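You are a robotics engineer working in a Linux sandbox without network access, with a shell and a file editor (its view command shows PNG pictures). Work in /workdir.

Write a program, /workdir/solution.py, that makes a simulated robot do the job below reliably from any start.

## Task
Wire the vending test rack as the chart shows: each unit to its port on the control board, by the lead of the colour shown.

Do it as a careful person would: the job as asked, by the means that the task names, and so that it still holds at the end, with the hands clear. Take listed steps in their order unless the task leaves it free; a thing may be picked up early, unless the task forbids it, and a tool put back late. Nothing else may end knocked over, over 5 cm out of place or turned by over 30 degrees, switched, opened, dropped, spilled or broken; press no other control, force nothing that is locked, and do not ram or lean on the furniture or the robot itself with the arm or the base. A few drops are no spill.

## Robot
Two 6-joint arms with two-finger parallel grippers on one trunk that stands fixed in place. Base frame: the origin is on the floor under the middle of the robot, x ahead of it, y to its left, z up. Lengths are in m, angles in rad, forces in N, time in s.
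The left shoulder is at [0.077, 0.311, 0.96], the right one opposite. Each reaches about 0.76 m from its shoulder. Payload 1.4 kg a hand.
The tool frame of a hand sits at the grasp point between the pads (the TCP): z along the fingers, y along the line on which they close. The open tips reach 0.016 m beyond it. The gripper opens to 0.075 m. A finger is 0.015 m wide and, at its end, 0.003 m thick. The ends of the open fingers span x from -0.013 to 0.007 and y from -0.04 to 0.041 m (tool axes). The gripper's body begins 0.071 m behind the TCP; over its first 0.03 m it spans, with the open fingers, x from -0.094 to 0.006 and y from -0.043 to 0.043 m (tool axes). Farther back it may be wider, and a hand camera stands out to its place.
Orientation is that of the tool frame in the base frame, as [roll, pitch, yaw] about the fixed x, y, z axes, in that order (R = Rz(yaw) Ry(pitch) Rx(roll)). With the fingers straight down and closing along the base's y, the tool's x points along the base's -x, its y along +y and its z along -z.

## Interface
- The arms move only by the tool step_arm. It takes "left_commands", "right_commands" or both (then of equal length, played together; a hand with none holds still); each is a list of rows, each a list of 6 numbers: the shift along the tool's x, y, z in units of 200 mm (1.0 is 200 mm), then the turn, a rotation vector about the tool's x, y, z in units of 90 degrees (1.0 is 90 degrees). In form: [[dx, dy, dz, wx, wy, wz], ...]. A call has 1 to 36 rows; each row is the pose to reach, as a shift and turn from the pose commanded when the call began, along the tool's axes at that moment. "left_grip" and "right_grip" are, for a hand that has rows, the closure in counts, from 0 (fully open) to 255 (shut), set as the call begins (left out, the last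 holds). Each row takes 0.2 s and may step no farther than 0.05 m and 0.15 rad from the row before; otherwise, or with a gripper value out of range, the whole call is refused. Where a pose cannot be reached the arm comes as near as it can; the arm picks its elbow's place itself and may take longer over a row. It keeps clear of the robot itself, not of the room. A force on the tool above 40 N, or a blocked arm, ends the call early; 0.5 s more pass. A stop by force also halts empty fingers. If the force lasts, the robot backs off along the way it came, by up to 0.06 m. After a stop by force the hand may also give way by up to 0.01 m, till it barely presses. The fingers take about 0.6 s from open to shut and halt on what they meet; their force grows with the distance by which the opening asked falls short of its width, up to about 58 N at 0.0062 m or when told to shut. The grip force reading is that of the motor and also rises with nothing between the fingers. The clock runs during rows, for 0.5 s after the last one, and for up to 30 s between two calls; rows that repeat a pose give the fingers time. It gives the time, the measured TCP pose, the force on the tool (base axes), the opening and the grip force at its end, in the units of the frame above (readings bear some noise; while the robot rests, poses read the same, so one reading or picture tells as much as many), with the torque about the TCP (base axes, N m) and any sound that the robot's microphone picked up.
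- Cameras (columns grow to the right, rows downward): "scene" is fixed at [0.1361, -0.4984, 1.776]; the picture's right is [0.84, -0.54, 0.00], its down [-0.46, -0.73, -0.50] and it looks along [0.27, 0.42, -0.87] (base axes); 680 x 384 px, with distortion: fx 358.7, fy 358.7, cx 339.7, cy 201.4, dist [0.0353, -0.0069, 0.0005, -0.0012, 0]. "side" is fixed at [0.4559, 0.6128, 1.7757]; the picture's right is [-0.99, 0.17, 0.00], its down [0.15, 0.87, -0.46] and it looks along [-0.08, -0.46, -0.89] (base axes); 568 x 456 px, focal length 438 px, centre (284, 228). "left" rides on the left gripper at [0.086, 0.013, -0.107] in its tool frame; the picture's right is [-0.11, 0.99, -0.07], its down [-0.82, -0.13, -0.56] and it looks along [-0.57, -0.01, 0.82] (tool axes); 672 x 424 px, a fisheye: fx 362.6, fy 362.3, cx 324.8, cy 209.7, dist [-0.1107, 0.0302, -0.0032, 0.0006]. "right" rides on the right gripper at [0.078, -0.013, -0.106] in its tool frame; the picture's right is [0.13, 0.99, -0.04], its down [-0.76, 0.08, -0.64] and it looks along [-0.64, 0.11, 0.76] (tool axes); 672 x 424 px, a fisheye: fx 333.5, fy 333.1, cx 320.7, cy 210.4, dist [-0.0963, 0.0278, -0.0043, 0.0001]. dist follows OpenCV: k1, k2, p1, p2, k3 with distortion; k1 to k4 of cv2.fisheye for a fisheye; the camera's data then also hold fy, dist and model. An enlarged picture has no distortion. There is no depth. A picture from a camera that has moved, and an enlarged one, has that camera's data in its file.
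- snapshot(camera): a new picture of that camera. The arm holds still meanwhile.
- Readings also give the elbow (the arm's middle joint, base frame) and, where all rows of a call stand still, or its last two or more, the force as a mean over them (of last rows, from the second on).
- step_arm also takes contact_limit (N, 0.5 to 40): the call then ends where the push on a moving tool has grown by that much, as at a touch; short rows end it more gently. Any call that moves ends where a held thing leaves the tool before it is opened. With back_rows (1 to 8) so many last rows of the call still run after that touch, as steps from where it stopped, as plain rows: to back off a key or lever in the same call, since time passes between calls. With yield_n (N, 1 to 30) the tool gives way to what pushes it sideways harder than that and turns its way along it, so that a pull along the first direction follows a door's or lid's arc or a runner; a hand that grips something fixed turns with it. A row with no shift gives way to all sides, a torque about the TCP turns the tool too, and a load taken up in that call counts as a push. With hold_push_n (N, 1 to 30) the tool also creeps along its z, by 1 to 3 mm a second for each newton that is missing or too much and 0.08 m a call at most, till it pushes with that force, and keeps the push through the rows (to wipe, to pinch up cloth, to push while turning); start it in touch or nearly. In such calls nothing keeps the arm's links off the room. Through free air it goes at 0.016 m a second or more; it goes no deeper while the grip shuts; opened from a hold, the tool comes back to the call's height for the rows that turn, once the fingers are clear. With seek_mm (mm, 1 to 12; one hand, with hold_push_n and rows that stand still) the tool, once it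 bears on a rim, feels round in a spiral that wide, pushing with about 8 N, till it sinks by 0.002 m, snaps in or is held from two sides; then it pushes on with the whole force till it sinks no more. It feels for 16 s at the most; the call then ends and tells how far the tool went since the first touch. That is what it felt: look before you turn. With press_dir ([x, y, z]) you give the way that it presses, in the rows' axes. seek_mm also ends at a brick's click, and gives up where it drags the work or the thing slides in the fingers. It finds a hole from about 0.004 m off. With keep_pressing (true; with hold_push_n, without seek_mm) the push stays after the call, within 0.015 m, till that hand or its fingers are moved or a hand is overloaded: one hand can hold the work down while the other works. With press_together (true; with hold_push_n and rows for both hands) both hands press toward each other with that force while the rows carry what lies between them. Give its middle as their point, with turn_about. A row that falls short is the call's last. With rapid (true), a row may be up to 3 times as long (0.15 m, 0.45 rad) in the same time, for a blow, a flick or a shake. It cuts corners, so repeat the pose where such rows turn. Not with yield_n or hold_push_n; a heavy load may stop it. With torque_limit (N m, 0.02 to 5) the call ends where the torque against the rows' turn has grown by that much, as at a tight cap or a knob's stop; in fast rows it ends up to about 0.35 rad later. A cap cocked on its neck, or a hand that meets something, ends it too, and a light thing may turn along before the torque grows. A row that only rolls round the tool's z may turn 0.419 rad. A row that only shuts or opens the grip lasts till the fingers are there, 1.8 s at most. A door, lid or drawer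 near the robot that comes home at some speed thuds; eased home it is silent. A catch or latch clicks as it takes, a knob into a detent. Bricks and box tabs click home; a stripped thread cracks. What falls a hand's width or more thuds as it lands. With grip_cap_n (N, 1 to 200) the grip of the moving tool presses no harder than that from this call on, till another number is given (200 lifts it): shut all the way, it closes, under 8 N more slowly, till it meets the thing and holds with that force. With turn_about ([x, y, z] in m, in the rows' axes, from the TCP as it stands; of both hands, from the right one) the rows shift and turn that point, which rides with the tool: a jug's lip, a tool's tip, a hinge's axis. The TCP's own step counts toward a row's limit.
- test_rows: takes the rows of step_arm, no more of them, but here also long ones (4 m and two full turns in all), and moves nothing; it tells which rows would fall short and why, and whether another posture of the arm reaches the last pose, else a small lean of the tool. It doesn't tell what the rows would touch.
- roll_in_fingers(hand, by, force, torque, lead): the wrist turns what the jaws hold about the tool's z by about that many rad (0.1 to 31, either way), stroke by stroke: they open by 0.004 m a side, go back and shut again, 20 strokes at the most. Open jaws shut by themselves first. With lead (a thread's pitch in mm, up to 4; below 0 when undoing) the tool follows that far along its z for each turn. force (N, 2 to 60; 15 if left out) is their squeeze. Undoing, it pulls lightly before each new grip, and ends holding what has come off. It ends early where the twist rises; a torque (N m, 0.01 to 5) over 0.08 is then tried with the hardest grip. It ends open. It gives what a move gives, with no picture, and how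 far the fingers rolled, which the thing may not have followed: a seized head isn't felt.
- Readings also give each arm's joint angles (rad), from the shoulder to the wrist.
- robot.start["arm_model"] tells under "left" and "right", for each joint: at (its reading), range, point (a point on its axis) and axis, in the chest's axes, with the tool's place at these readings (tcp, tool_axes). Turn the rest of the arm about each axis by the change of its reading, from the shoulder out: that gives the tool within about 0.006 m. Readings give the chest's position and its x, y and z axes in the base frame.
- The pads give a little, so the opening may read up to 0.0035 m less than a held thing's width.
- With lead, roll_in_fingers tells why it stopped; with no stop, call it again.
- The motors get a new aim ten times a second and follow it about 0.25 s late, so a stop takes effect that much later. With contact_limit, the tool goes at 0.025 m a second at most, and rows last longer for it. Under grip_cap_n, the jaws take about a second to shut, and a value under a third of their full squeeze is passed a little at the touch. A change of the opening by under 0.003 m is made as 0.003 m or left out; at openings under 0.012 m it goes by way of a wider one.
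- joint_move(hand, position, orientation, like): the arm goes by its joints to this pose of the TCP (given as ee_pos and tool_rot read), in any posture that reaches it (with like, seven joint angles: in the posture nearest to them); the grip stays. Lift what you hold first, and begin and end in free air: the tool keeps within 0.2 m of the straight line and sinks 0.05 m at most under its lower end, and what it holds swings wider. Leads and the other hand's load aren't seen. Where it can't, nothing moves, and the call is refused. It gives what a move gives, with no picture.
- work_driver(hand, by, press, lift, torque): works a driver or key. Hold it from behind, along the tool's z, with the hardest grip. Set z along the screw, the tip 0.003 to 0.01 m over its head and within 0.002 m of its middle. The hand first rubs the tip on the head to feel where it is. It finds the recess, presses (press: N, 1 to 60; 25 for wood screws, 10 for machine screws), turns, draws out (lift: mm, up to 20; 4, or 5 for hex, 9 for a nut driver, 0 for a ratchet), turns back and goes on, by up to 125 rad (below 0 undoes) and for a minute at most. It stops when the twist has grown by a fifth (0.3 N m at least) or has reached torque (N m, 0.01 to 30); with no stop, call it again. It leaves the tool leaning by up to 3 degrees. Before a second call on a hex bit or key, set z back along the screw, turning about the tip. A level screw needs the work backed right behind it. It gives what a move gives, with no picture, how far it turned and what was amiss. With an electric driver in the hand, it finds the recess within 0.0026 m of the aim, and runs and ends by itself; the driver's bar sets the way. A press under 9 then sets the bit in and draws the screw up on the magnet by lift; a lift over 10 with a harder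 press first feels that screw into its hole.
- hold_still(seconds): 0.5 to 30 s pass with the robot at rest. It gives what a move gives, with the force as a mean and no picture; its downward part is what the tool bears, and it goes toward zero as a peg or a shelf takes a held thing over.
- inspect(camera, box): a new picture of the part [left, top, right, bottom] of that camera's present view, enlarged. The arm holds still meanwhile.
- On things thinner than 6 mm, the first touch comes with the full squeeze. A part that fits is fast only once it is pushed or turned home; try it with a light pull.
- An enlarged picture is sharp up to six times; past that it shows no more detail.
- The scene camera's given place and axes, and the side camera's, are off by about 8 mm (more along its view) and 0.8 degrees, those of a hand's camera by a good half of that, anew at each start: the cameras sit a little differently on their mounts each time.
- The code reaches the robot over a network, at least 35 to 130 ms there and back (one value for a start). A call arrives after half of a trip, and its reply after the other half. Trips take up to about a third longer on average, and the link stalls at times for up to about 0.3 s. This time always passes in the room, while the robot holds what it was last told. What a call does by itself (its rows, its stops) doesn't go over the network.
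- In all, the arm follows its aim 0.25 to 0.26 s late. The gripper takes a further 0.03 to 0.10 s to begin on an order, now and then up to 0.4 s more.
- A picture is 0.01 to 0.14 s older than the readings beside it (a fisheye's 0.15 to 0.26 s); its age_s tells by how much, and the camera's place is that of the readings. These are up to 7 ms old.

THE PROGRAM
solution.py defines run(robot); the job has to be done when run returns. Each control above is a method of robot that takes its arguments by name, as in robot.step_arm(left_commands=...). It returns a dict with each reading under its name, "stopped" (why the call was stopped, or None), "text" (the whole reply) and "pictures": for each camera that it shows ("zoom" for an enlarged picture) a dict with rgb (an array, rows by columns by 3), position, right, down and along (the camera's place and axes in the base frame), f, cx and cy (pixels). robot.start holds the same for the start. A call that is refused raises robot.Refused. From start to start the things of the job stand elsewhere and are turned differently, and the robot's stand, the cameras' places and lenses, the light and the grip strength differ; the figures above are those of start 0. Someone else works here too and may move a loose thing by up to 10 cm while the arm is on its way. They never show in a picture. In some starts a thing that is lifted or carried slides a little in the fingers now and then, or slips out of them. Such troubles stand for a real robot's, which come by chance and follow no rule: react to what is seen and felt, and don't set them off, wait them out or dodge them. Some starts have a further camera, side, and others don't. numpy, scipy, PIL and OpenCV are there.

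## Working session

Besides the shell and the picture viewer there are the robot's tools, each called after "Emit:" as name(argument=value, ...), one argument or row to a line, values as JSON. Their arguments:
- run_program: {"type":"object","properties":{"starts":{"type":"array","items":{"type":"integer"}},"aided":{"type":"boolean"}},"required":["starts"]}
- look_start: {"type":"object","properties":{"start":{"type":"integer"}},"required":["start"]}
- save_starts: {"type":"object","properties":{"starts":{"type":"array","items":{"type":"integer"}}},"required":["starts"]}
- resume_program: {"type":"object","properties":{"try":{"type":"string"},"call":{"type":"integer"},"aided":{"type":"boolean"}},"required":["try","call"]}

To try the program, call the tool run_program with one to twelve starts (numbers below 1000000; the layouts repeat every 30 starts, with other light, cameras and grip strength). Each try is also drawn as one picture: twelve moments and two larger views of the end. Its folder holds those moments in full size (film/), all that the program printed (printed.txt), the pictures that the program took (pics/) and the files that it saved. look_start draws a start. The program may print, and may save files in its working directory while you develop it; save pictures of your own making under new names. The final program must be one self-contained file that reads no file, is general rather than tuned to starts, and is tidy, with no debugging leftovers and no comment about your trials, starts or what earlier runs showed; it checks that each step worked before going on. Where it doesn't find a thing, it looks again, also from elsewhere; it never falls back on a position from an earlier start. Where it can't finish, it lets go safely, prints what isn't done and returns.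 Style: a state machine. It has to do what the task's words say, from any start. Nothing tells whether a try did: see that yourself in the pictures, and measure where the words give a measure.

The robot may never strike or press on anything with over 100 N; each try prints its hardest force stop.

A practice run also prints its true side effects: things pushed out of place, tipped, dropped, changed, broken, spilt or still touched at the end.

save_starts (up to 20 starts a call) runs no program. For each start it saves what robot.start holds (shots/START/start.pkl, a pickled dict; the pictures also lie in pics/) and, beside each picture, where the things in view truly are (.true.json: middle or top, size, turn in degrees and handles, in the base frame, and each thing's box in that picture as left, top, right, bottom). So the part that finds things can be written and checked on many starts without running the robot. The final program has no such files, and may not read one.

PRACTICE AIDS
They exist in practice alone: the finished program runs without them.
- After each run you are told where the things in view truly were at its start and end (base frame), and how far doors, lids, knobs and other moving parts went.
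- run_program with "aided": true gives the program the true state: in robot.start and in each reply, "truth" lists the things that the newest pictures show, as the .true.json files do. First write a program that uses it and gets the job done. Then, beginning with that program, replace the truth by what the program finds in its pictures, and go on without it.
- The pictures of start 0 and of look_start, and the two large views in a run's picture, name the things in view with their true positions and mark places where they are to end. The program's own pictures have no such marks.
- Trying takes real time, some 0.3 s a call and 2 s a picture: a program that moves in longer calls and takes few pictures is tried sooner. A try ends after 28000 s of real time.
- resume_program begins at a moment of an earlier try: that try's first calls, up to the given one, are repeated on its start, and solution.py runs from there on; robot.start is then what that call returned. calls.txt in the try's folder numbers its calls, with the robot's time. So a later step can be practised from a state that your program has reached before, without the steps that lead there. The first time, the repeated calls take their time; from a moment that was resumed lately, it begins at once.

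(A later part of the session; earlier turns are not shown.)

```bash
cd /workdir && cat dev/p8_job.py
```

```text
# ---------------------------------------------------------------------------------------------- the job

# Poses of the left hand as (x, y, z, heading, lean); the right hand mirrors them.
FIRST_SIGHTS = ((0.38, 0.1, 0.94, 0, 28), (0.3, 0.15, 0.97, -10, 35), (0.44, 0.1, 0.97, -15, 30))
RACK_SIGHTS = ((-0.1, 0, 0.13, 0, 38), (-0.09, 0.13, 0.12, -10, 38), (-0.1, 0.28, 0.17, -30, 25),
               (0.04, 0.44, 0.16, 0, 15), (0.02, 0.42, 0.16, 0, 15), (-0.09, 0.14, 0.24, -5, 15))
CHART_SIGHTS = ((-0.07, 0.03, 0.32, 0, 55), (-0.1, 0.12, 0.36, -10, 50), (-0.04, -0.03, 0.34, -5, 45))
LOOKOUTS = (((-0.06, 0.15, 0.25, 0, 5), (-0.1, 0.13, 0)), ((0.04, 0.33, 0.25, 0, 25), (0.15, 0.36, 0)),
            ((0.04, 0.48, 0.25, -10, 25), (0.1, 0.46, 0)), ((-0.03, 0.3, 0.24, -10, 12), (-0.07, 0.29, 0)),
            ((0.1, 0.33, 0.26, -65, 20), (0.15, 0.29, 0)), ((-0.05, 0.03, 0.2, -20, 20), (-0.09, 0.03, 0)),
            ((0.2, 0.3, 0.36, 0, 25), (0.38, 0.3, 0)))
SOCKET_SIGHTS = ((-0.035, 0, 0.13, 32), (-0.03, 0.04, 0.16, 20), (-0.045, -0.04, 0.12, 36))
SEARCH = 0.0015 * np.array([(0, 0), (0, 0), (0, 1), (0, -1), (1, 0), (-1, 0)])
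EASY_REACH = 0.59
FLEX = 0.00022
HOME_WITHIN = 0.0026
PICKS_PER_LEAD = 16
TIPPINGS_PER_LEAD = 8


class Lead:
    def __init__(self, unit_name, colour, port):
        self.unit, self.colour, self.port = unit_name, colour, port
        self.shape = ROUND if port in ROUND_SOCKETS else FLAT
        self.span = SOCKETS[unit_name] - SOCKETS[port]
        self.picks, self.tippings, self.caught = 0, 0, False


class Job:
    """The state machine. Each state does one step, checks it and returns the next state."""

    def __init__(self, robot):
        self.scene = Scene()
        self.hands = [Hand(robot, name, self.scene) for name in ("left", "right")]
        self.hands[1].partner, self.hands[0].partner = self.hands
        self.hand = self.hands[0]
        self.leads = []
        self.lead = self.socket = self.grasp = self.goal = None
        self.misses, self.ways_to_tip = 0, []
        self.latched, self.standing_out, self.reviewed = set(), set(), set()
        self.repushes = dict.fromkeys(SOCKETS, 0)

    def use(self, hand):
        hand.partner.park()
        self.hand = hand
        return hand

    def own_hand(self):
        return self.hands[SOCKETS[self.lead.unit] < 0]

    def inserter(self, socket):
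        """The hand on the lead's side, unless it would have to stretch to this socket and the other is nearer."""
        own, place = self.own_hand(), seat(socket)[:3, 3]
        return own if own.stretch(place) < max(EASY_REACH, own.partner.stretch(place)) else own.partner

    def open_sockets(self, lead):
        return [socket for socket in (lead.port, lead.unit) if socket not in self.scene.filled]

    def calibrate(self):
        """Finds the rack with each hand, and from several sights of it how the arm and its camera truly stand."""
        for hand in self.hands:
            self.use(hand)
            sights, views = [], []
            for group in (FIRST_SIGHTS, RACK_SIGHTS):
                for sight in group:
                    hand.move(hand.mirrored(*sight), rest=1)
                    views.append(hand.picture([0, -0.2], 1.0))
                    rack = find_rack(views[-1])
                    if rack is not None:
                        sights.append((hand.angles, inv(rack) @ views[-1].camera))
                    if sights and group is FIRST_SIGHTS:
                        break
                if group is RACK_SIGHTS:
                    hand.centre_camera(views)
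                if not sights or not hand.calibrate(sights):
                    return self.finish
        return self.study_chart

    def study_chart(self):
        for hand, sight in itertools.product(self.hands[::-1], CHART_SIGHTS):
            self.use(hand).travel(hand.mirrored(*sight))
            view = hand.look(np.array([0.2, 0, 0.12]), 0.8)
            self.scene.chart = find_chart(view)
            rows = None if self.scene.chart is None else read_chart(view, self.scene.chart)
            if rows:
                self.leads = sorted((Lead(*row) for row in rows), key=lambda lead: abs(lead.span))
                return self.survey
        return self.finish

    def look_out(self, lookout):
        self.hand.travel(self.hand.mirrored(*lookout[0]), width=OPEN)
        return self.hand.look(np.multiply(lookout[1], [1, self.hand.side, 1]), 0.85)

    def survey(self):
        views = []
        for hand in self.hands[::-1]:
            self.use(hand)
            views += [self.look_out(lookout) for lookout in LOOKOUTS[:3]]
        self.scene.table_middle[:2], self.scene.table_radius = find_table(views)
        for lead in self.leads:
            found = [hit for view in views for hit in find_plugs(view, lead.colour, lead.shape, self.scene)]
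            self.scene.loose[lead.colour] = [plug for plug, sureness in distinct(found)[:2] if sureness > SURE]
        return self.choose_lead

    def choose_lead(self):
        """Goes on with the first lead that is not done. When none is left, every plug gets a last look."""
        for self.lead in self.leads:
            if self.open_sockets(self.lead) and self.lead.picks < PICKS_PER_LEAD:
                self.lead.picks += 1
                self.use(self.own_hand())
                return self.locate
        for self.socket in sorted(self.scene.filled - self.reviewed, key=SOCKETS.get):
            self.lead = next(lead for lead in self.leads if self.socket in (lead.port, lead.unit))
            self.use(self.inserter(self.socket))
            self.reviewed.add(self.socket)
            return self.check
        return self.finish

    def lookouts_near(self, plugs):
        middle = np.mean([plug[:3, 3] for plug in plugs], 0) * [1, self.hand.side, 1]
        return sorted(LOOKOUTS, key=lambda lookout: norm(middle - lookout[1]))

    def locate(self):
        """Finds the lead's loose plugs, looking first where they were last."""
        hand, lead, scene = self.hand, self.lead, self.scene
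        wanted, found = len(self.open_sockets(lead)), []
        hand.overlook_rack()
        for lookout in self.lookouts_near(scene.loose[lead.colour] or [seat(lead.unit)]):
            for hit in find_plugs(self.look_out(lookout), lead.colour, lead.shape, scene)[:4]:
                if len(found) < wanted and len(distinct(found + [hit])) > len(found):
                    hit = hit if hit[1] > SURE + 0.1 else hand.confirm(lead, hit[0])
                    found = distinct(found + [hit]) if hit[1] > SURE else found
            if len(found) == wanted:
                break
        scene.loose[lead.colour] = [plug for plug, _ in found]
        if not found:
            lead.picks += 4
            return self.choose_lead
        return self.plan_drag if lead.caught else self.plan

    def pairs(self):
        """The loose plugs, each with the socket that leaves the cable uncrossed, in the order of work."""
        lead, plugs, sockets = self.lead, self.scene.loose[self.lead.colour], self.open_sockets(self.lead)
        if len(plugs) < len(sockets) and all(map(in_front, plugs)):
            return [(plug, min(sockets, key=lambda socket: abs(SOCKETS[socket] - plug[1, 3]))) for plug in plugs]
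        leftward = np.cross(UP, sum(plug[:3, 0] for plug in plugs))
        pairs = list(zip(sorted(plugs, key=lambda plug: np.sign(lead.span) * plug[:3, 3] @ leftward), sockets))
        short_of_unit = sum(plug[1, 3] - SOCKETS[socket] for plug, socket in pairs) * lead.span < 0
        return pairs[::-1] if short_of_unit and all(map(in_front, plugs)) else pairs

    def stages(self, plug, socket, reverse=False):
        """Poses before the rack, the best first, in which to lay a plug down for a better grasp."""
        side, lead = self.hand.side, self.lead
        y = SOCKETS[socket] if in_front(plug) else side * (0.245 if socket == lead.port else 0.315)
        outward = np.sign(lead.span) * (1 if socket == lead.unit else -1)
        unwound = wrap(heading_of(plug) - outward) + outward
        heading = wrap(unwound / 2 + np.pi) if reverse else side * 0.25 * (not in_front(plug))
        return [level([-0.07, y + short, PLUG_HEIGHT], heading) for short in (0, 0.07 * side)]

    def adopt(self, hand, plug, width, leans, yaws, goals, tilts=(0, -13, 13)):
        """Takes up the best of these grasps as the next one. False if none will do."""
        planned = hand.plan_grasp(plug, width, leans, yaws, goals, tilts)
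        if planned:
            self.grasp, self.goal = planned
            self.use(hand)
        return bool(planned)

    def plan(self):
        """Picks the plug to take next and where it goes: to a socket if it can, else to a better place."""
        hand, width, pairs = self.hand, self.lead.shape.width, self.pairs()
        leans, yaws = (30, 20, 40, 10, 47, 0, -10), np.array([0, -12, 12, -24, 24, -35, 35, -45, 45])
        gathered = all(in_front(plug) for plug, _ in pairs)
        for plug, self.socket in pairs:
            inserter, stages = self.inserter(self.socket), self.stages(plug, self.socket)
            in_turn = gathered or inserter is hand and plug is pairs[0][0]
            if in_turn and self.adopt(inserter, plug, width, (40, 43, 37), yaws[:5], [seat(self.socket)]):
                return self.pick
            self.socket = None
            staged = norm((plug - stages[0])[:2, 3]) < 0.025 and abs(heading_of(plug)) < 25 * DEG
            if not staged and self.adopt(hand, plug, width, leans, yaws, stages):
                return self.pick
        for plug, socket in pairs:
            if self.adopt(hand, plug, width, leans, yaws + 180, self.stages(plug, socket, reverse=True)):
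                return self.pick
        return self.plan_drag

    def drag_goals(self, spot, plug):
        """Where a spot on the cable has to go, so that its plug comes to lie in the open and within reach."""
        hand, (x, y), heading = self.hand, spot[:2, 3], heading_of(spot)
        if in_front(plug):
            place = [x - 0.1 - plug[0, 3], y - 0.02 * hand.side, 0.012]
        else:
            nearer = max(0.06, hand.stretch(plug[:3, 3]) - 0.57)
            place = [max(0.02, x - nearer), hand.side * np.clip(abs(y), 0.4, 0.44), 0.012]
        return [level(place, heading - turn) for turn in (np.clip(heading_of(plug) / 2, -0.4, 0.4), heading / 2)]

    def plan_drag(self):
        """Picks a spot to grip the cable: near a plug that cannot be grasped, or near the corner that holds it."""
        hand, lead, scene = self.hand, self.lead, self.scene
        plugs, spots = scene.loose[lead.colour], []
        views = [self.look_out(lookout) for lookout in self.lookouts_near(plugs)[:5]]
        for plug in plugs:
            cable = trace_cable(views, lead.colour, plug, scene)
            for index in range(4, min(48, len(cable) - 2), 2):
                along = cable[index - 2] - cable[index + 2]
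                spot = level(cable[index] + 0.0015 * UP, wrap(2 * np.arctan2(along[1], along[0])) / 2)
                distance = norm(cable[index] - [-0.04, 0.29 * hand.side, 0]) if lead.caught else 0.005 * index
                spots.append((distance + 0.03 * len(hand.failed_near(spot)), spot, plug))
        spots.sort(key=lambda ranked: ranked[0])
        for yaws, (_, spot, plug) in itertools.product(((0, -15, 15, -28, 28), (-40, 40, -55, 55)), spots):
            if self.adopt(hand, spot, 0.012, (20, 30, 40, 46), yaws, self.drag_goals(spot, plug), tilts=[0]):
                return self.drag
        return self.plan_askew

    def plan_askew(self):
        """As a last resort, allows a grasp that is far from square to the plug."""
        lead, self.socket = self.lead, None
        lead.picks += 2
        lead.caught = False
        for plug, socket in self.pairs() if lead.picks < PICKS_PER_LEAD else []:
            if self.adopt(self.hand, plug, lead.shape.width, (30, 38, 42, 46), range(-60, 61, 10),
                          self.stages(plug, socket), tilts=(0, -13, 13, -25, 25)):
                return self.pick
        return self.choose_lead

    def drag(self):
        """Draws the lead into the open by its cable."""
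        hand, grasp = self.hand, self.grasp
        hand.travel(shifted(grasp.tool(), 0.03 * UP), width=grasp.opening)
        if not hand.settle(shifted(grasp.tool(), 0.004 * UP), 0.005):
            return self.withdraw
        hand.drive([hand.loaded(shifted(grasp.tool(), -0.003 * UP), grasp.plug[:3, 3], -2 * UP)] * 2)
        hand.grip(0)
        if hand.width > 0:
            self.lead.caught = False
        else:
            hand.failed_grasps.append(grasp.tool())
        self.ways_to_tip = [1, -1, 1] if grasp.plug[0, 3] < 0.03 else [-1, 1, -1]
        lifted, end = shifted(grasp.tool(), 0.02 * UP), shifted(self.goal @ grasp.hold, 0.015 * UP)
        follows = hand.pull(lifted, hand.within_reach(shifted(lifted, 0.8 * (end - lifted)[1, 3] * LEFT)), end)
        return self.set_aside if follows else self.free

    def set_aside(self):
        self.hand.move(self.hand.within_reach(self.goal @ self.grasp.hold), step=0.015)
        self.hand.let_go(0.05 * UP)
        return self.choose_lead

    def pick(self):
        """Comes down on the plug in stages, looking where it lies each time, and grips it."""
        hand, lead, grasp = self.hand, self.lead, self.grasp
        rest = [plug for plug in self.scene.loose[lead.colour] if plug is not grasp.plug]
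        hand.travel(shifted(grasp.tool(), 0.045 * UP), width=grasp.opening)
        for height, reach, within in ((0.018, 0.015, 0.01), (0, 0.006, 0.0022)):
            plug, sureness = hand.confirm(lead, grasp.plug, reach)
            if sureness > LIKELY and plug[:3, 0] @ grasp.plug[:3, 0] < 0:
                self.scene.loose[lead.colour] = rest + [plug]
                lead.picks += 1
                return self.plan if sureness > SURE and lead.picks < PICKS_PER_LEAD else self.withdraw
            if sureness > (LIKELY if norm((plug - grasp.plug)[:2, 3]) < reach / 2 else SURE + 0.05):
                hand.refit(grasp, plug)
            elif height and not hand.failed_near(grasp.plug):
                return self.withdraw
            if height and not hand.solve([grasp.tool()], 0)[1][0]:
                return self.plan_drag
            if not hand.settle(shifted(grasp.tool(), height * UP), within):
                return self.withdraw
        hand.grip(0)
        hand.hold = grasp.hold
        if not hand.has_plug(lead.shape):
            return self.withdraw
        hand.move(shifted(hand.aim, 0.03 * UP - 0.008 * hand.held[:3, 0]), step=0.015)
        self.scene.loose[lead.colour] = rest
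        is_outer = any(hand.side * (grasp.plug - other)[1, 3] > 0 for other in rest)
        self.misses, self.ways_to_tip = 0, [-1] if is_outer and not lead.tippings else [-1, 1, -1]
        return self.carry if in_front(grasp.plug) or len(self.open_sockets(lead)) == 1 else self.hoist

    def withdraw(self):
        """Gives up a grasp, so that another is tried next."""
        self.hand.failed_grasps.append(self.grasp.tool())
        self.hand.let_go(0.05 * UP)
        return self.choose_lead

    def hoist(self):
        """Lifts the lead till it hangs free."""
        hand, side = self.hand, self.hand.side
        x, y = hand.held[:2, 3] * [1, side]
        halfway = level([x - 0.03, side * (y + 0.02), 0.2], heading_of(hand.held) / 2) @ hold_at(40 * DEG)
        top = hand.aloft(min(x, 0.16), np.clip(y, 0.41, 0.46))
        return self.land if hand.pull(shifted(hand.aim, 0.1 * UP), hand.within_reach(halfway), top) else self.free

    def land(self):
        """Takes the hanging lead round the rack's end and lands its other plug in front."""
        hand, y = self.hand, 0.24 if self.socket else 0.28
        if not hand.has_plug(self.lead.shape):
            return self.recover
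        lowered = hand.within_reach(pose([-0.06, hand.side * y, 0.24]) @ hold_at(40 * DEG))
        if (hand.move(hand.aloft(0.06, 0.41), hand.aloft(-0.02, 0.37), hand.aloft(-0.02, y), step=0.02, rest=5)
                or hand.move(lowered, step=0.012)):
            return self.recover
        self.scene.loose[self.lead.colour] = []
        return self.carry

    def free(self):
        """The cable is caught under the rack: the other hand tips the rack while this one draws the lead out."""
        hand, lead, side, by_cable = self.hand, self.lead, self.hand.side, self.hand.hold is None
        if not self.ways_to_tip or lead.tippings >= TIPPINGS_PER_LEAD or not (by_cable or hand.has_plug(lead.shape)):
            return self.put_back
        way = self.ways_to_tip.pop()
        slack = shifted(self.grasp.tool(), [-0.005, 0, 0.015 if by_cable else 0.035])
        if len(self.ways_to_tip) < 2 and lead.tippings:
            slack[:2, 3] = 0.1 if by_cable and way < 0 else np.clip(slack[0, 3] - 0.03, 0.03, 0.1), 0.38 * side
            hand.pull(*hand.way_to(hand.within_reach(slack)))
        else:
            hand.travel(slack, step=0.02)
        lead.tippings += 1
        hand.partner.tip_rack(way)
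        hand.pull(hand.within_reach(pose([min(slack[0, 3], 0.2), 0.47 * side, slack[2, 3]], slack[:3, :3])))
        length = max(norm(hand.tool[:3, 3] - [0.1, 0.3 * side, 0]), 0.17 * by_cable)
        rising = [np.clip(slack[0, 3], 0.05, 0.13), (0.3 + 0.6 * length) * side, max(0.8 * length, 0.06)]
        free = hand.pull(hand.within_reach(pose(rising, slack[:3, :3])))
        free = free and (by_cable or hand.pull(hand.aloft(0.13, 0.43)) and hand.has_plug(lead.shape))
        hand.partner.lower_rack()
        if not free:
            return self.free
        lead.caught = False
        return self.set_aside if by_cable else self.land

    def put_back(self):
        hand = self.hand
        hand.travel(shifted(self.grasp.tool(), 0.03 * UP), step=0.02)
        hand.move(shifted(self.grasp.tool(), 0.003 * UP), step=0.015)
        hand.let_go(0.05 * UP)
        self.lead.picks += 1
        self.lead.caught = True
        return self.choose_lead

    def carry(self):
        hand, shape = self.hand, self.lead.shape
        offset = -(shape.nose + 0.012) * AHEAD if self.socket else 0.03 * UP
        hand.travel(shifted(self.goal, offset + 0.015 * (UP - AHEAD)) @ hand.hold, step=0.02)
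        if not hand.has_plug(shape) or self.socket and not hand.sight_rack():
            return self.recover
        hand.measure_hold(self.lead)
        hand.correct(shifted(self.goal, offset) @ hand.hold)
        return self.align if self.socket else self.lay_down

    def lay_down(self):
        hand = self.hand
        hand.correct(shifted(self.goal, 0.002 * UP) @ hand.hold)
        self.scene.loose[self.lead.colour].append(hand.held)
        hand.let_go(0.05 * UP)
        return self.choose_lead

    def recover(self):
        """Puts down what is left in the fingers, to take it anew."""
        hand = self.hand
        hand.hold = hold_at(35 * DEG)
        self.socket, self.goal = None, pose([-0.07, np.clip(hand.tool[1, 3], -0.3, 0.3), PLUG_HEIGHT])
        hand.travel(shifted(self.goal, 0.03 * UP) @ hand.hold, step=0.02)
        return self.lay_down

    def align(self):
        """Brings the plug's tip just before the socket, a little to one side or another after a miss."""
        hand, shape = self.hand, self.lead.shape
        if self.misses >= len(SEARCH) or not hand.measure_hold(self.lead) or not hand.can_insert():
            return self.recover
        self.goal = shifted(seat(self.socket), np.r_[0, SEARCH[self.misses]] + 0.0006 * UP)
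        for gap in (0.007, 0.004, 0.003, 0.0025, 0.002):
            hand.correct(shifted(self.goal, -(shape.nose + gap) * AHEAD) @ hand.hold)
            if hand.lag > 0.025 or not hand.sight_rack():
                return self.recover
            if gap < 0.005 and norm((apply(hand.held, shape.tip) - self.goal[:3, 3])[1:]) < 0.0011:
                return self.enter
        return self.back_out

    def depth(self):
        """How far the held plug's nose is in its socket."""
        return apply(self.hand.held, self.lead.shape.tip)[0]

    def press(self, force, sideways=0.0):
        along = self.hand.held[0, 3] - self.goal[0, 3] + 0.002 * (force > 0)
        return self.hand.press(shifted(self.goal, along * AHEAD), force, sideways)

    def enter(self):
        hand, shape = self.hand, self.lead.shape
        hand.snaps = 0
        hand.correct(shifted(self.goal, (0.002 - shape.nose) * AHEAD) @ hand.hold, step=0.003)
        for force in (3, 6, 9):
            self.press(force)
            if force > 3 and hand.sight_rack() and self.depth() > 0.002:
                return self.push
        self.press(0)
        return self.back_out

    def back_out(self):
        hand = self.hand
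        self.misses += 1
        for force in (-4, -8, -12):
            if self.depth() > 0.003:
                self.press(force)
        hand.move(shifted(self.goal, -(self.lead.shape.nose + 0.013) * AHEAD) @ hand.hold, rest=1)
        return self.align

    def push(self):
        """Pushes harder and harder, at last with a wiggle, till the plug snaps in or the rack gives way."""
        hand, nose = self.hand, self.lead.shape.nose
        for force in range(10, 25 if self.repushes[self.socket] > 1 else 23, 2):
            wiggle = 2 * (force > 14) * (-1) ** (force // 2)
            if hand.snaps or self.press(force, wiggle) or self.depth() > nose + 0.003 + FLEX * force:
                break
        self.press(3)
        if hand.snaps:
            self.latched.add(self.socket)
        elif self.socket not in self.latched and hand.sight_rack() and self.depth() < nose - 0.002:
            return self.back_out
        self.press(-2)
        self.press(0)
        hand.let_go([-0.015, 0, 0.04])
        return self.check

    def look_at_socket(self, lead, socket):
        """The pose of the plug in this socket, or None if none is seen there from any of three places."""
        hand = self.hand
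        for x, y, z, lean in SOCKET_SIGHTS:
            hand.travel(hand.within_reach(pose([x, SOCKETS[socket] + y, z], tool_axes(0, lean * DEG))), rest=1)
            plug = hand.in_socket(lead, socket) if hand.sight_rack() else None
            if plug is not None:
                return plug
        return None

    def check(self):
        """Looks whether the plug is home. One that stands out or has not snapped in is pushed again."""
        lead, socket = self.lead, self.socket
        plug = self.look_at_socket(lead, socket)
        self.scene.filled.discard(socket)
        self.standing_out.discard(socket)
        if plug is None and socket in self.reviewed:
            self.latched.discard(socket)
            self.reviewed.discard(socket)
        if plug is not None:
            if plug[0, 3] < -BODY_HALF - HOME_WITHIN:
                self.standing_out.add(socket)
            if socket not in self.latched - self.standing_out and self.repushes[socket] < 3:
                self.repushes[socket] += 1
                self.grasp = Grasp(pose(plug[:3, 3]), np.eye(4), hold_at(40 * DEG), lead.shape.width + 0.013)
                return self.regrip
        if plug is not None or socket in self.latched:
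            self.scene.filled.add(socket)
        return self.choose_lead

    def regrip(self):
        hand, grasp = self.hand, self.grasp
        hand.travel(shifted(grasp.tool(), [-0.012, 0, 0.03]), width=grasp.opening)
        for height in (0.012, 0, 0):
            if not hand.sight_rack():
                return self.check
            hand.correct(shifted(grasp.tool(), height * UP))
        hand.grip(0)
        if not hand.has_plug(self.lead.shape):
            hand.let_go([-0.015, 0, 0.04])
            return self.check
        hand.hold, hand.snaps = inv(grasp.plug) @ hand.tool, 0
        self.goal, self.misses = seat(self.socket), 0
        return self.push

    def give_up(self):
        """After a call that the robot has refused: sets the rack and a held plug down."""
        with contextlib.suppress(self.hand.robot.Refused):
            self.hand.partner.lower_rack()
            if self.hand.hold is not None:
                self.recover()()
        return self.finish

    def finish(self):
        for hand in self.hands:
            with contextlib.suppress(hand.robot.Refused):
                hand.park()
        if not self.leads:
            print("Nothing is wired: the rack or its chart could not be made out.")
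        for lead in self.leads:
            for socket in (lead.port, lead.unit):
                if socket not in self.scene.filled - self.standing_out:
                    print(f"Not done: the {lead.colour} lead is not home in {socket}.")


def in_front(plug):
    return plug[0, 3] < -0.015 and abs(plug[1, 3]) < 0.34


def run(robot):
    job = Job(robot)
    state = job.calibrate
    while state:
        try:
            state = state()
        except robot.Refused as refusal:
            print(f"The robot refused a call: {refusal}")
            state = job.give_up
```

```bash
cd /workdir && cat dev/p7_hand.py && cat dev/p6_scene.py
```

```text
# ---------------------------------------------------------------------------------------------- what a hand can do

HOIST_HEIGHT = 0.45
OVERVIEWS = ((-0.07, 0.16, 0.2, 0, 22), (-0.09, 0.05, 0.16, -10, 35), (-0.12, 0.24, 0.24, -20, 25))


def hold_at(lean):
    """The hand's pose against a plug that it holds by the rear of the body, with the fingertips off the table."""
    return pose([-0.016 * np.sin(lean), 0, 0.016 * np.cos(lean) - 0.0013], tool_axes(0, lean))


def twisted(yaw, tilt):
    """The offset of a grasp that is askew to its plug. The jaws will turn the plug, so they take it deeper."""
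    return pose(rotation=rot(UP * yaw) @ rot(AHEAD * tilt)) @ pose(0.005 * ramp(abs(np.sin(yaw)), 0.45, 0.75) * AHEAD)


class Grasp:
    def __init__(self, plug, twist, hold, opening):
        self.plug, self.twist, self.hold, self.opening, self.pitch = plug, twist, hold, opening, 0.0

    def tool(self):
        plug = level(self.plug[:3, 3], heading_of(self.plug)) @ pose(rotation=rot(LEFT * self.pitch))
        return plug @ self.twist @ self.hold


class Hand(Arm):
    """An arm that knows the scene and keeps clear of it."""

    def __init__(self, robot, name, scene):
        super().__init__(robot, name)
        self.scene = scene
        self.hold = self.off_rack = None
        self.failed_grasps = []

    @property
    def held(self):
        return self.tool @ inv(self.hold)

    def mirrored(self, x, y, z, heading, lean):
        """A pose given for the left hand (angles in degrees), as this hand takes it on its own side."""
        return self.within_reach(pose([x, self.side * y, z], tool_axes(self.side * heading * DEG, lean * DEG)))

    def way_to(self, target):
        """Waypoints to a pose that rise as far as it takes to pass over what is in the way."""
        ends, ways = np.array([self.aim, target]), []
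        gaps = self.scene.room(self, ends, self.width)
        for height in (0, 0.08, 0.12, 0.16, 0.2, 0.25, 0.3):
            raised = [self.within_reach(shifted(T, UP * max(0, height - T[2, 3]))) for T in ends]
            poses = np.array(route([ends[0], *raised, target], 0.015))
            from_ends = norm(poses[:, None, :3, 3] - ends[:, :3, 3])
            wanted = np.minimum(0.025, (gaps - 0.003 + 0.1 * from_ends).min(1))
            ways.append((min(0, (self.scene.room(self, poses, self.width) - wanted).min()), [*raised, target]))
            if ways[-1][0] == 0:
                break
        return max(ways, key=lambda way: way[0])[1]

    def travel(self, target, step=0.04, **options):
        for _ in range(2):
            self.move(*self.way_to(target), step=step, **options)
            if self.command_known:
                break
            self.restate()

    def park(self):
        place = self.base @ pose([0.28, 0.45 * self.side, 1.0], tool_axes(0, 20 * DEG))
        if norm(np.r_[difference(self.aim, place)]) > 0.05:
            self.travel(place)

    def sight_rack(self):
        """Places the hand against the rack anew. As the rack may have slid, all else is shifted alike in its frame."""
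        rack = track_rack(self.look(np.array([0, np.clip(self.tool[1, 3], -0.22, 0.21), SOCKET_HEIGHT]), 0.75))
        if rack is None:
            rack = find_rack(self.picture([0, -0.2], 1.0))
        if rack is None:
            return False
        assumed, seen = self.tool[:3, 3], apply(inv(rack), self.tool[:3, 3])
        change = level([*seen[:2], assumed[2]], -heading_of(rack)) @ pose(-assumed)
        self.scene.carry_over(change)
        self.partner.base = change @ self.partner.base
        self.base = shifted(change @ self.base, (seen - assumed)[2] * UP)
        return True

    def overlook_rack(self):
        for sight in OVERVIEWS:
            self.travel(self.mirrored(*sight), width=OPEN, rest=1)
            if self.sight_rack():
                return True
        return False

    def close_up(self, plug):
        distance = norm(plug[:3, 3] - (self.tool @ self.mount)[:3, 3])
        return self.look(plug[:3, 3], np.clip(0.04 / distance, 0.16, 0.3))

    def confirm(self, lead, plug, reach=0.015):
        """A closer look at a plug that should lie about here. Gives its pose and how sure that is."""
        guesses = [level([*plug[:2, 3], PLUG_HEIGHT], heading_of(plug) + turn * DEG) for turn in (0, -15, 15)]
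        return lying_plug(self.close_up(plug), lead.colour, lead.shape, guesses, reach)

    def plan_grasp(self, plug, width, leans, yaws, goals, tilts):
        """The best grasp on a plug with which the hand can bring it to a goal (the earlier ones are preferred),
        and that goal; or None. Grasps like those that have failed are shunned."""
        holds, others = np.array([hold_at(lean * DEG) for lean in leans]), self.scene.others(plug)
        ends = (np.array(goals) @ holds[:, None]).reshape(-1, 4, 4)
        served = (self.solve(ends)[1] & (self.scene.room(self, ends, width) > 0.001)).reshape(len(holds), -1)
        choices = np.array(list(itertools.product(np.flatnonzero(served.any(1)), yaws, tilts)))
        if not len(choices):
            return None
        for opening in width + np.array([0.022, 0.013]):
            grasps = [Grasp(plug, twisted(yaw * DEG, tilt * DEG), holds[k], opening) for k, yaw, tilt in choices]
            tools = np.array([grasp.tool() for grasp in grasps])
            room = np.min([self.scene.room(self, [shifted(T, UP * rise) for T in tools], opening, others)
                           for rise in (0, 0.03, 0.06)], 0)
            goal = served.argmax(1)[choices[:, 0]]
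            askew = np.abs(wrap(2 * choices[:, 1] * DEG)) / 2 + np.abs(choices[:, 2]) * DEG
            cost = 0.1 * choices[:, 0] + askew + 0.3 * goal + 2 * (np.abs(choices[:, 1]) > 90)
            cost = cost - 80 * np.minimum(room, 0.014) + 0.5 * ~self.solve(tools, 0.1)[1]
            for failed in self.failed_near(plug):
                cost += np.exp(-(norm(rotvec(tools[:, :3, :3] @ failed[:3, :3].T)) / 0.2) ** 2)
            cost[(room < 0.004) | ~self.solve(tools, 0.045)[1]] = np.inf
            if np.isfinite(cost.min()):
                return grasps[np.argmin(cost)], goals[goal[np.argmin(cost)]]
        return None

    def refit(self, grasp, plug):
        """Fits a grasp to where its plug is now seen, following the plug's pitch as far as there is room."""
        grasp.plug = plug
        for grasp.pitch in np.linspace(-np.arcsin(plug[2, 0]), 0, 5):
            if self.scene.room(self, [grasp.tool()], grasp.opening)[0] > 0.003 and self.solve([grasp.tool()])[1][0]:
                break

    def failed_near(self, plug):
        return [tool for tool in self.failed_grasps if norm((tool - plug)[:2, 3]) < 0.02]

    def has_plug(self, shape):
        return 0.0105 < self.width < shape.width + 0.0015

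    def measure_hold(self, lead):
        """Looks how the plug sits in the fingers. False if it is not seen there."""
        if not self.has_plug(lead.shape):
            return False
        view = self.close_up(self.held)
        plug, score = held_plug(view, lead.colour, lead.shape, self.held)
        if score < 0.42 or filling(view, lead.colour, lead.shape, plug) < 0.25:
            return False
        self.hold = inv(plug) @ self.tool
        return True

    def can_insert(self):
        """The plug sits so that fingers, gripper and camera stay clear when it goes home."""
        return self.hold[0, 3] < -0.003 and 31 * DEG < np.arcsin(self.hold[0, 2]) < 54 * DEG

    def pull(self, *waypoints):
        """Draws a lead along in short stages. False, with the cable eased, as soon as it holds the hand back."""
        for stage in route([self.aim, *waypoints], 0.03):
            before = self.aim
            if self.move(stage, step=0.025) or self.lag > 0.028:
                self.move(before, step=0.025)
                return False
        return True

    def press(self, plug, force, sideways=0.0):
        """Pushes the held plug ahead with this force. Bearing down as well keeps the rack's ends from sliding,
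        and the arm's aim near the hand."""
        on_feet = force * (0.5 + 0.5 * abs(plug[1, 3]) / FOOT_Y)
        least = max(0.1 * force * (force > 9) + 0.25 * min(force, 0), (on_feet - SLIDING_FORCE) / FOOT_FRICTION)
        for down in np.arange(least, least + 13):
            angles = self.loaded(plug @ self.hold, plug[:3, 3] + BODY_HALF * AHEAD, [force, sideways, -down])
            if norm((self.true_pose(angles)[0] - self.tool)[:3, 3]) < 0.16 or down > 0.55 * force:
                break
        return self.drive([(self.command + angles) / 2, angles, angles])

    def tip_rack(self, way):
        """Pushes the rack up and away under its lip (1), or draws it nearer by its top's rear edge (-1), till two
        of its feet are just off the table."""
        if way > 0:
            touch = pose(UNDER_LIP, tool_axes(0, 56 * DEG)) @ pose([0, 0, -0.016])
            upward, rise = 0.9, 1.1
        else:
            hooks = [pose(REAR_TOPS[self.name], tool_axes(0, lean * DEG, 30 * DEG)) @ pose([-0.006, 0, 0.012])
                     for lean in range(14, 45, 3)]
            reached = self.solve([shifted(hook, 0.012 * AHEAD) for hook in hooks], 0.12)[1]
            touch = hooks[np.argmax(reached) if reached.any() else -1]
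            upward, rise = min(0.3, np.tan(36 * DEG - np.arcsin(touch[0, 2]))), 0.7
        self.off_rack = shifted(touch, (-0.022 if way > 0 else 0.012) * AHEAD)
        self.travel(shifted(self.off_rack, 0.04 * UP), width=0.012)
        self.move(self.off_rack, shifted(touch, 0.005 * way * AHEAD), step=0.012, rest=1)
        touch = shifted(touch, (self.tool - touch)[0, 3] * AHEAD)
        force, gone = 6.0, 0.0
        while True:
            tipped = np.clip(gone - 0.0004 * force, 0, 0.045)
            enough = tipped > 0.011 or force > 25 or norm(difference(self.tool, self.aim)[1]) > 0.56
            push = force * (1 - tipped / 0.075 - 0.05 * enough) * np.array([way, 0, upward])
            target = shifted(touch, [way * (gone + 0.002), 0, rise * min(tipped, 0.015)])
            if self.drive([self.loaded(target, target[:3, 3], push)]) or enough:
                return
            before, gone = gone, way * (self.tool - touch)[0, 3]
            force += gone - before < 0.002

    def lower_rack(self):
        if self.off_rack is not None:
            self.drive(np.linspace(self.command, self.solve([self.off_rack], 0.01)[0][0], 18))
            self.off_rack = None
            self.move(shifted(self.aim, 0.06 * UP), step=0.02)
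            self.overlook_rack()
            self.park()

    def aloft(self, x, y):
        """A pose high over this place on the hand's own side, leant forward as far as it takes to reach it."""
        poses = [pose([x, self.side * y, HOIST_HEIGHT]) @ hold_at(lean * DEG) for lean in range(40, 71, 5)]
        reached = self.solve(poses)[1]
        return poses[np.argmax(reached)] if reached.any() else self.within_reach(poses[-1])

    def in_socket(self, lead, socket):
        """The pose of this lead's plug in a socket, or None if none is seen there."""
        view, home = self.close_up(seat(socket)), seat(socket)
        guesses = [shifted(home, -AHEAD * out) for out in (0, 0.004, 0.008)]
        score, plug = match_plug(view, lead.colour, lead.shape, guesses, 0.003)
        plug, support = fit_plug(view, lead.colour, lead.shape, plug, home, np.r_[0.01, 0.001, 1e-4, [0.02] * 3])
        return plug if min(score, support) > 0.3 and filling(view, lead.colour, lead.shape, plug) > 0.4 else None

    def let_go(self, retreat):
        self.grip(min(OPEN, self.width + 0.014))
        self.hold = None
        self.move(shifted(self.aim, retreat), step=0.015, rest=1)


# ---------------------------------------------------------------------------------------------- room for the hand

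FINGER_PROFILE = np.array([[-0.094, -0.070], [-0.094, -0.061], [-0.077, -0.057], [-0.057, -0.047], [-0.040, -0.033],
                           [-0.023, -0.015], [-0.013, 0], [0, 0.016], [0.006, 0.016], [0.006, 0], [0.006, -0.02],
                           [0.006, -0.045], [0.006, -0.070]])


def hand_spheres(arm, width):
    """Middles (in the tool's frame) and radii of spheres that stand for fingers, gripper body and camera."""
    profile = np.concatenate([FINGER_PROFILE, (FINGER_PROFILE[1:] + FINGER_PROFILE[:-1]) / 2])
    fingers = [[x, sign * (width / 2 + np.interp(-z, [-0.016, 0, 0.06], [0.003, 0.006, 0.025])), z, 0]
               for x, z in profile for sign in (-1, 1)]
    body = itertools.product((-0.072, -0.044, -0.016), (-0.022, 0.022), (-0.093, -0.125), [0.024])
    wrist = [[-0.044, 0, z, 0.04] for z in (-0.16, -0.2, -0.24)] + [[-0.135, 0, -0.17, 0.055]]
    camera = np.linspace([*apply(arm.mount, [0, 0, -0.02]), 0.024], [0, 0, -0.13, 0.012], 5)
    spheres = np.array([*fingers, *body, *wrist, *camera])
    return spheres[:, :3], spheres[:, 3]


def box_distance(points, frame, boxes):
    """The distance from each point to the nearest of these boxes (below zero: inside it)."""
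    local = apply(inv(frame), points).astype(np.float32)
    nearest = np.inf
    for low, high in boxes.astype(np.float32):
        out = np.maximum(low - local, local - high)
        nearest = np.minimum(nearest, norm(np.maximum(out, 0)) + np.minimum(out.max(-1), 0))
    return nearest


def seat(socket):
    """The pose of a plug that is home in this socket."""
    return pose([-BODY_HALF, SOCKETS[socket], SOCKET_HEIGHT])


class Scene:
    """What is known of the things round the rack."""

    def __init__(self):
        self.chart = None
        self.table_middle, self.table_radius = np.zeros(3), 1.0
        self.loose = {colour: [] for colour in INKS}
        self.filled = set()

    def fixtures(self):
        chart = [] if self.chart is None else [(self.chart, CHART_SHEET)]
        return [(np.eye(4), RACK_PARTS), *chart, *[(seat(socket), PLUG_BOX) for socket in self.filled]]

    def others(self, plug):
        return [other for plugs in self.loose.values() for other in plugs if other is not plug]

    def inside_edge(self, places):
        return self.table_radius - norm((places - self.table_middle)[..., :2])

    def on_bare_table(self, places):
        return (self.inside_edge(places) > 0) & (box_distance(places, np.eye(4), RACK_PARTS) > 0.004)

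    def hidden(self, view, places):
        """Which places are behind the rack or the chart as this camera sees them."""
        hidden = np.zeros(len(places), bool)
        for frame, boxes in self.fixtures():
            local = apply(inv(frame), places)[:, None]
            sight = apply(inv(frame), view.camera[:3, 3]) - local
            crossings = (boxes.transpose(1, 0, 2)[:, None] - local) / np.where(sight == 0, 1e-9, sight)
            hidden |= (np.maximum(crossings.min(0).max(-1), 0) < np.minimum(crossings.max(0).min(-1), 1)).any(1)
        return hidden

    def room(self, arm, poses, width, plugs=()):
        """The gap between the hand, at each of these poses, and the rack, the chart and the plugs."""
        middles, radii = hand_spheres(arm, width)
        poses = np.asarray(poses)
        points = middles @ poses[:, :3, :3].transpose(0, 2, 1) + poses[:, None, :3, 3]
        things = self.fixtures() + [(plug, PLUG_BOX) for plug in plugs]
        gaps = [box_distance(points, *thing) for thing in things] + [points[..., 2] + 0.02 * (radii == 0)]
        return (np.min(gaps, 0) - radii).min(1)

    def carry_over(self, change):
        """Moves all that is known into the frame of a rack that stands elsewhere."""
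        self.chart = None if self.chart is None else change @ self.chart
        self.table_middle = apply(change, self.table_middle)
        self.loose = {colour: [change @ plug for plug in plugs] for colour, plugs in self.loose.items()}
```

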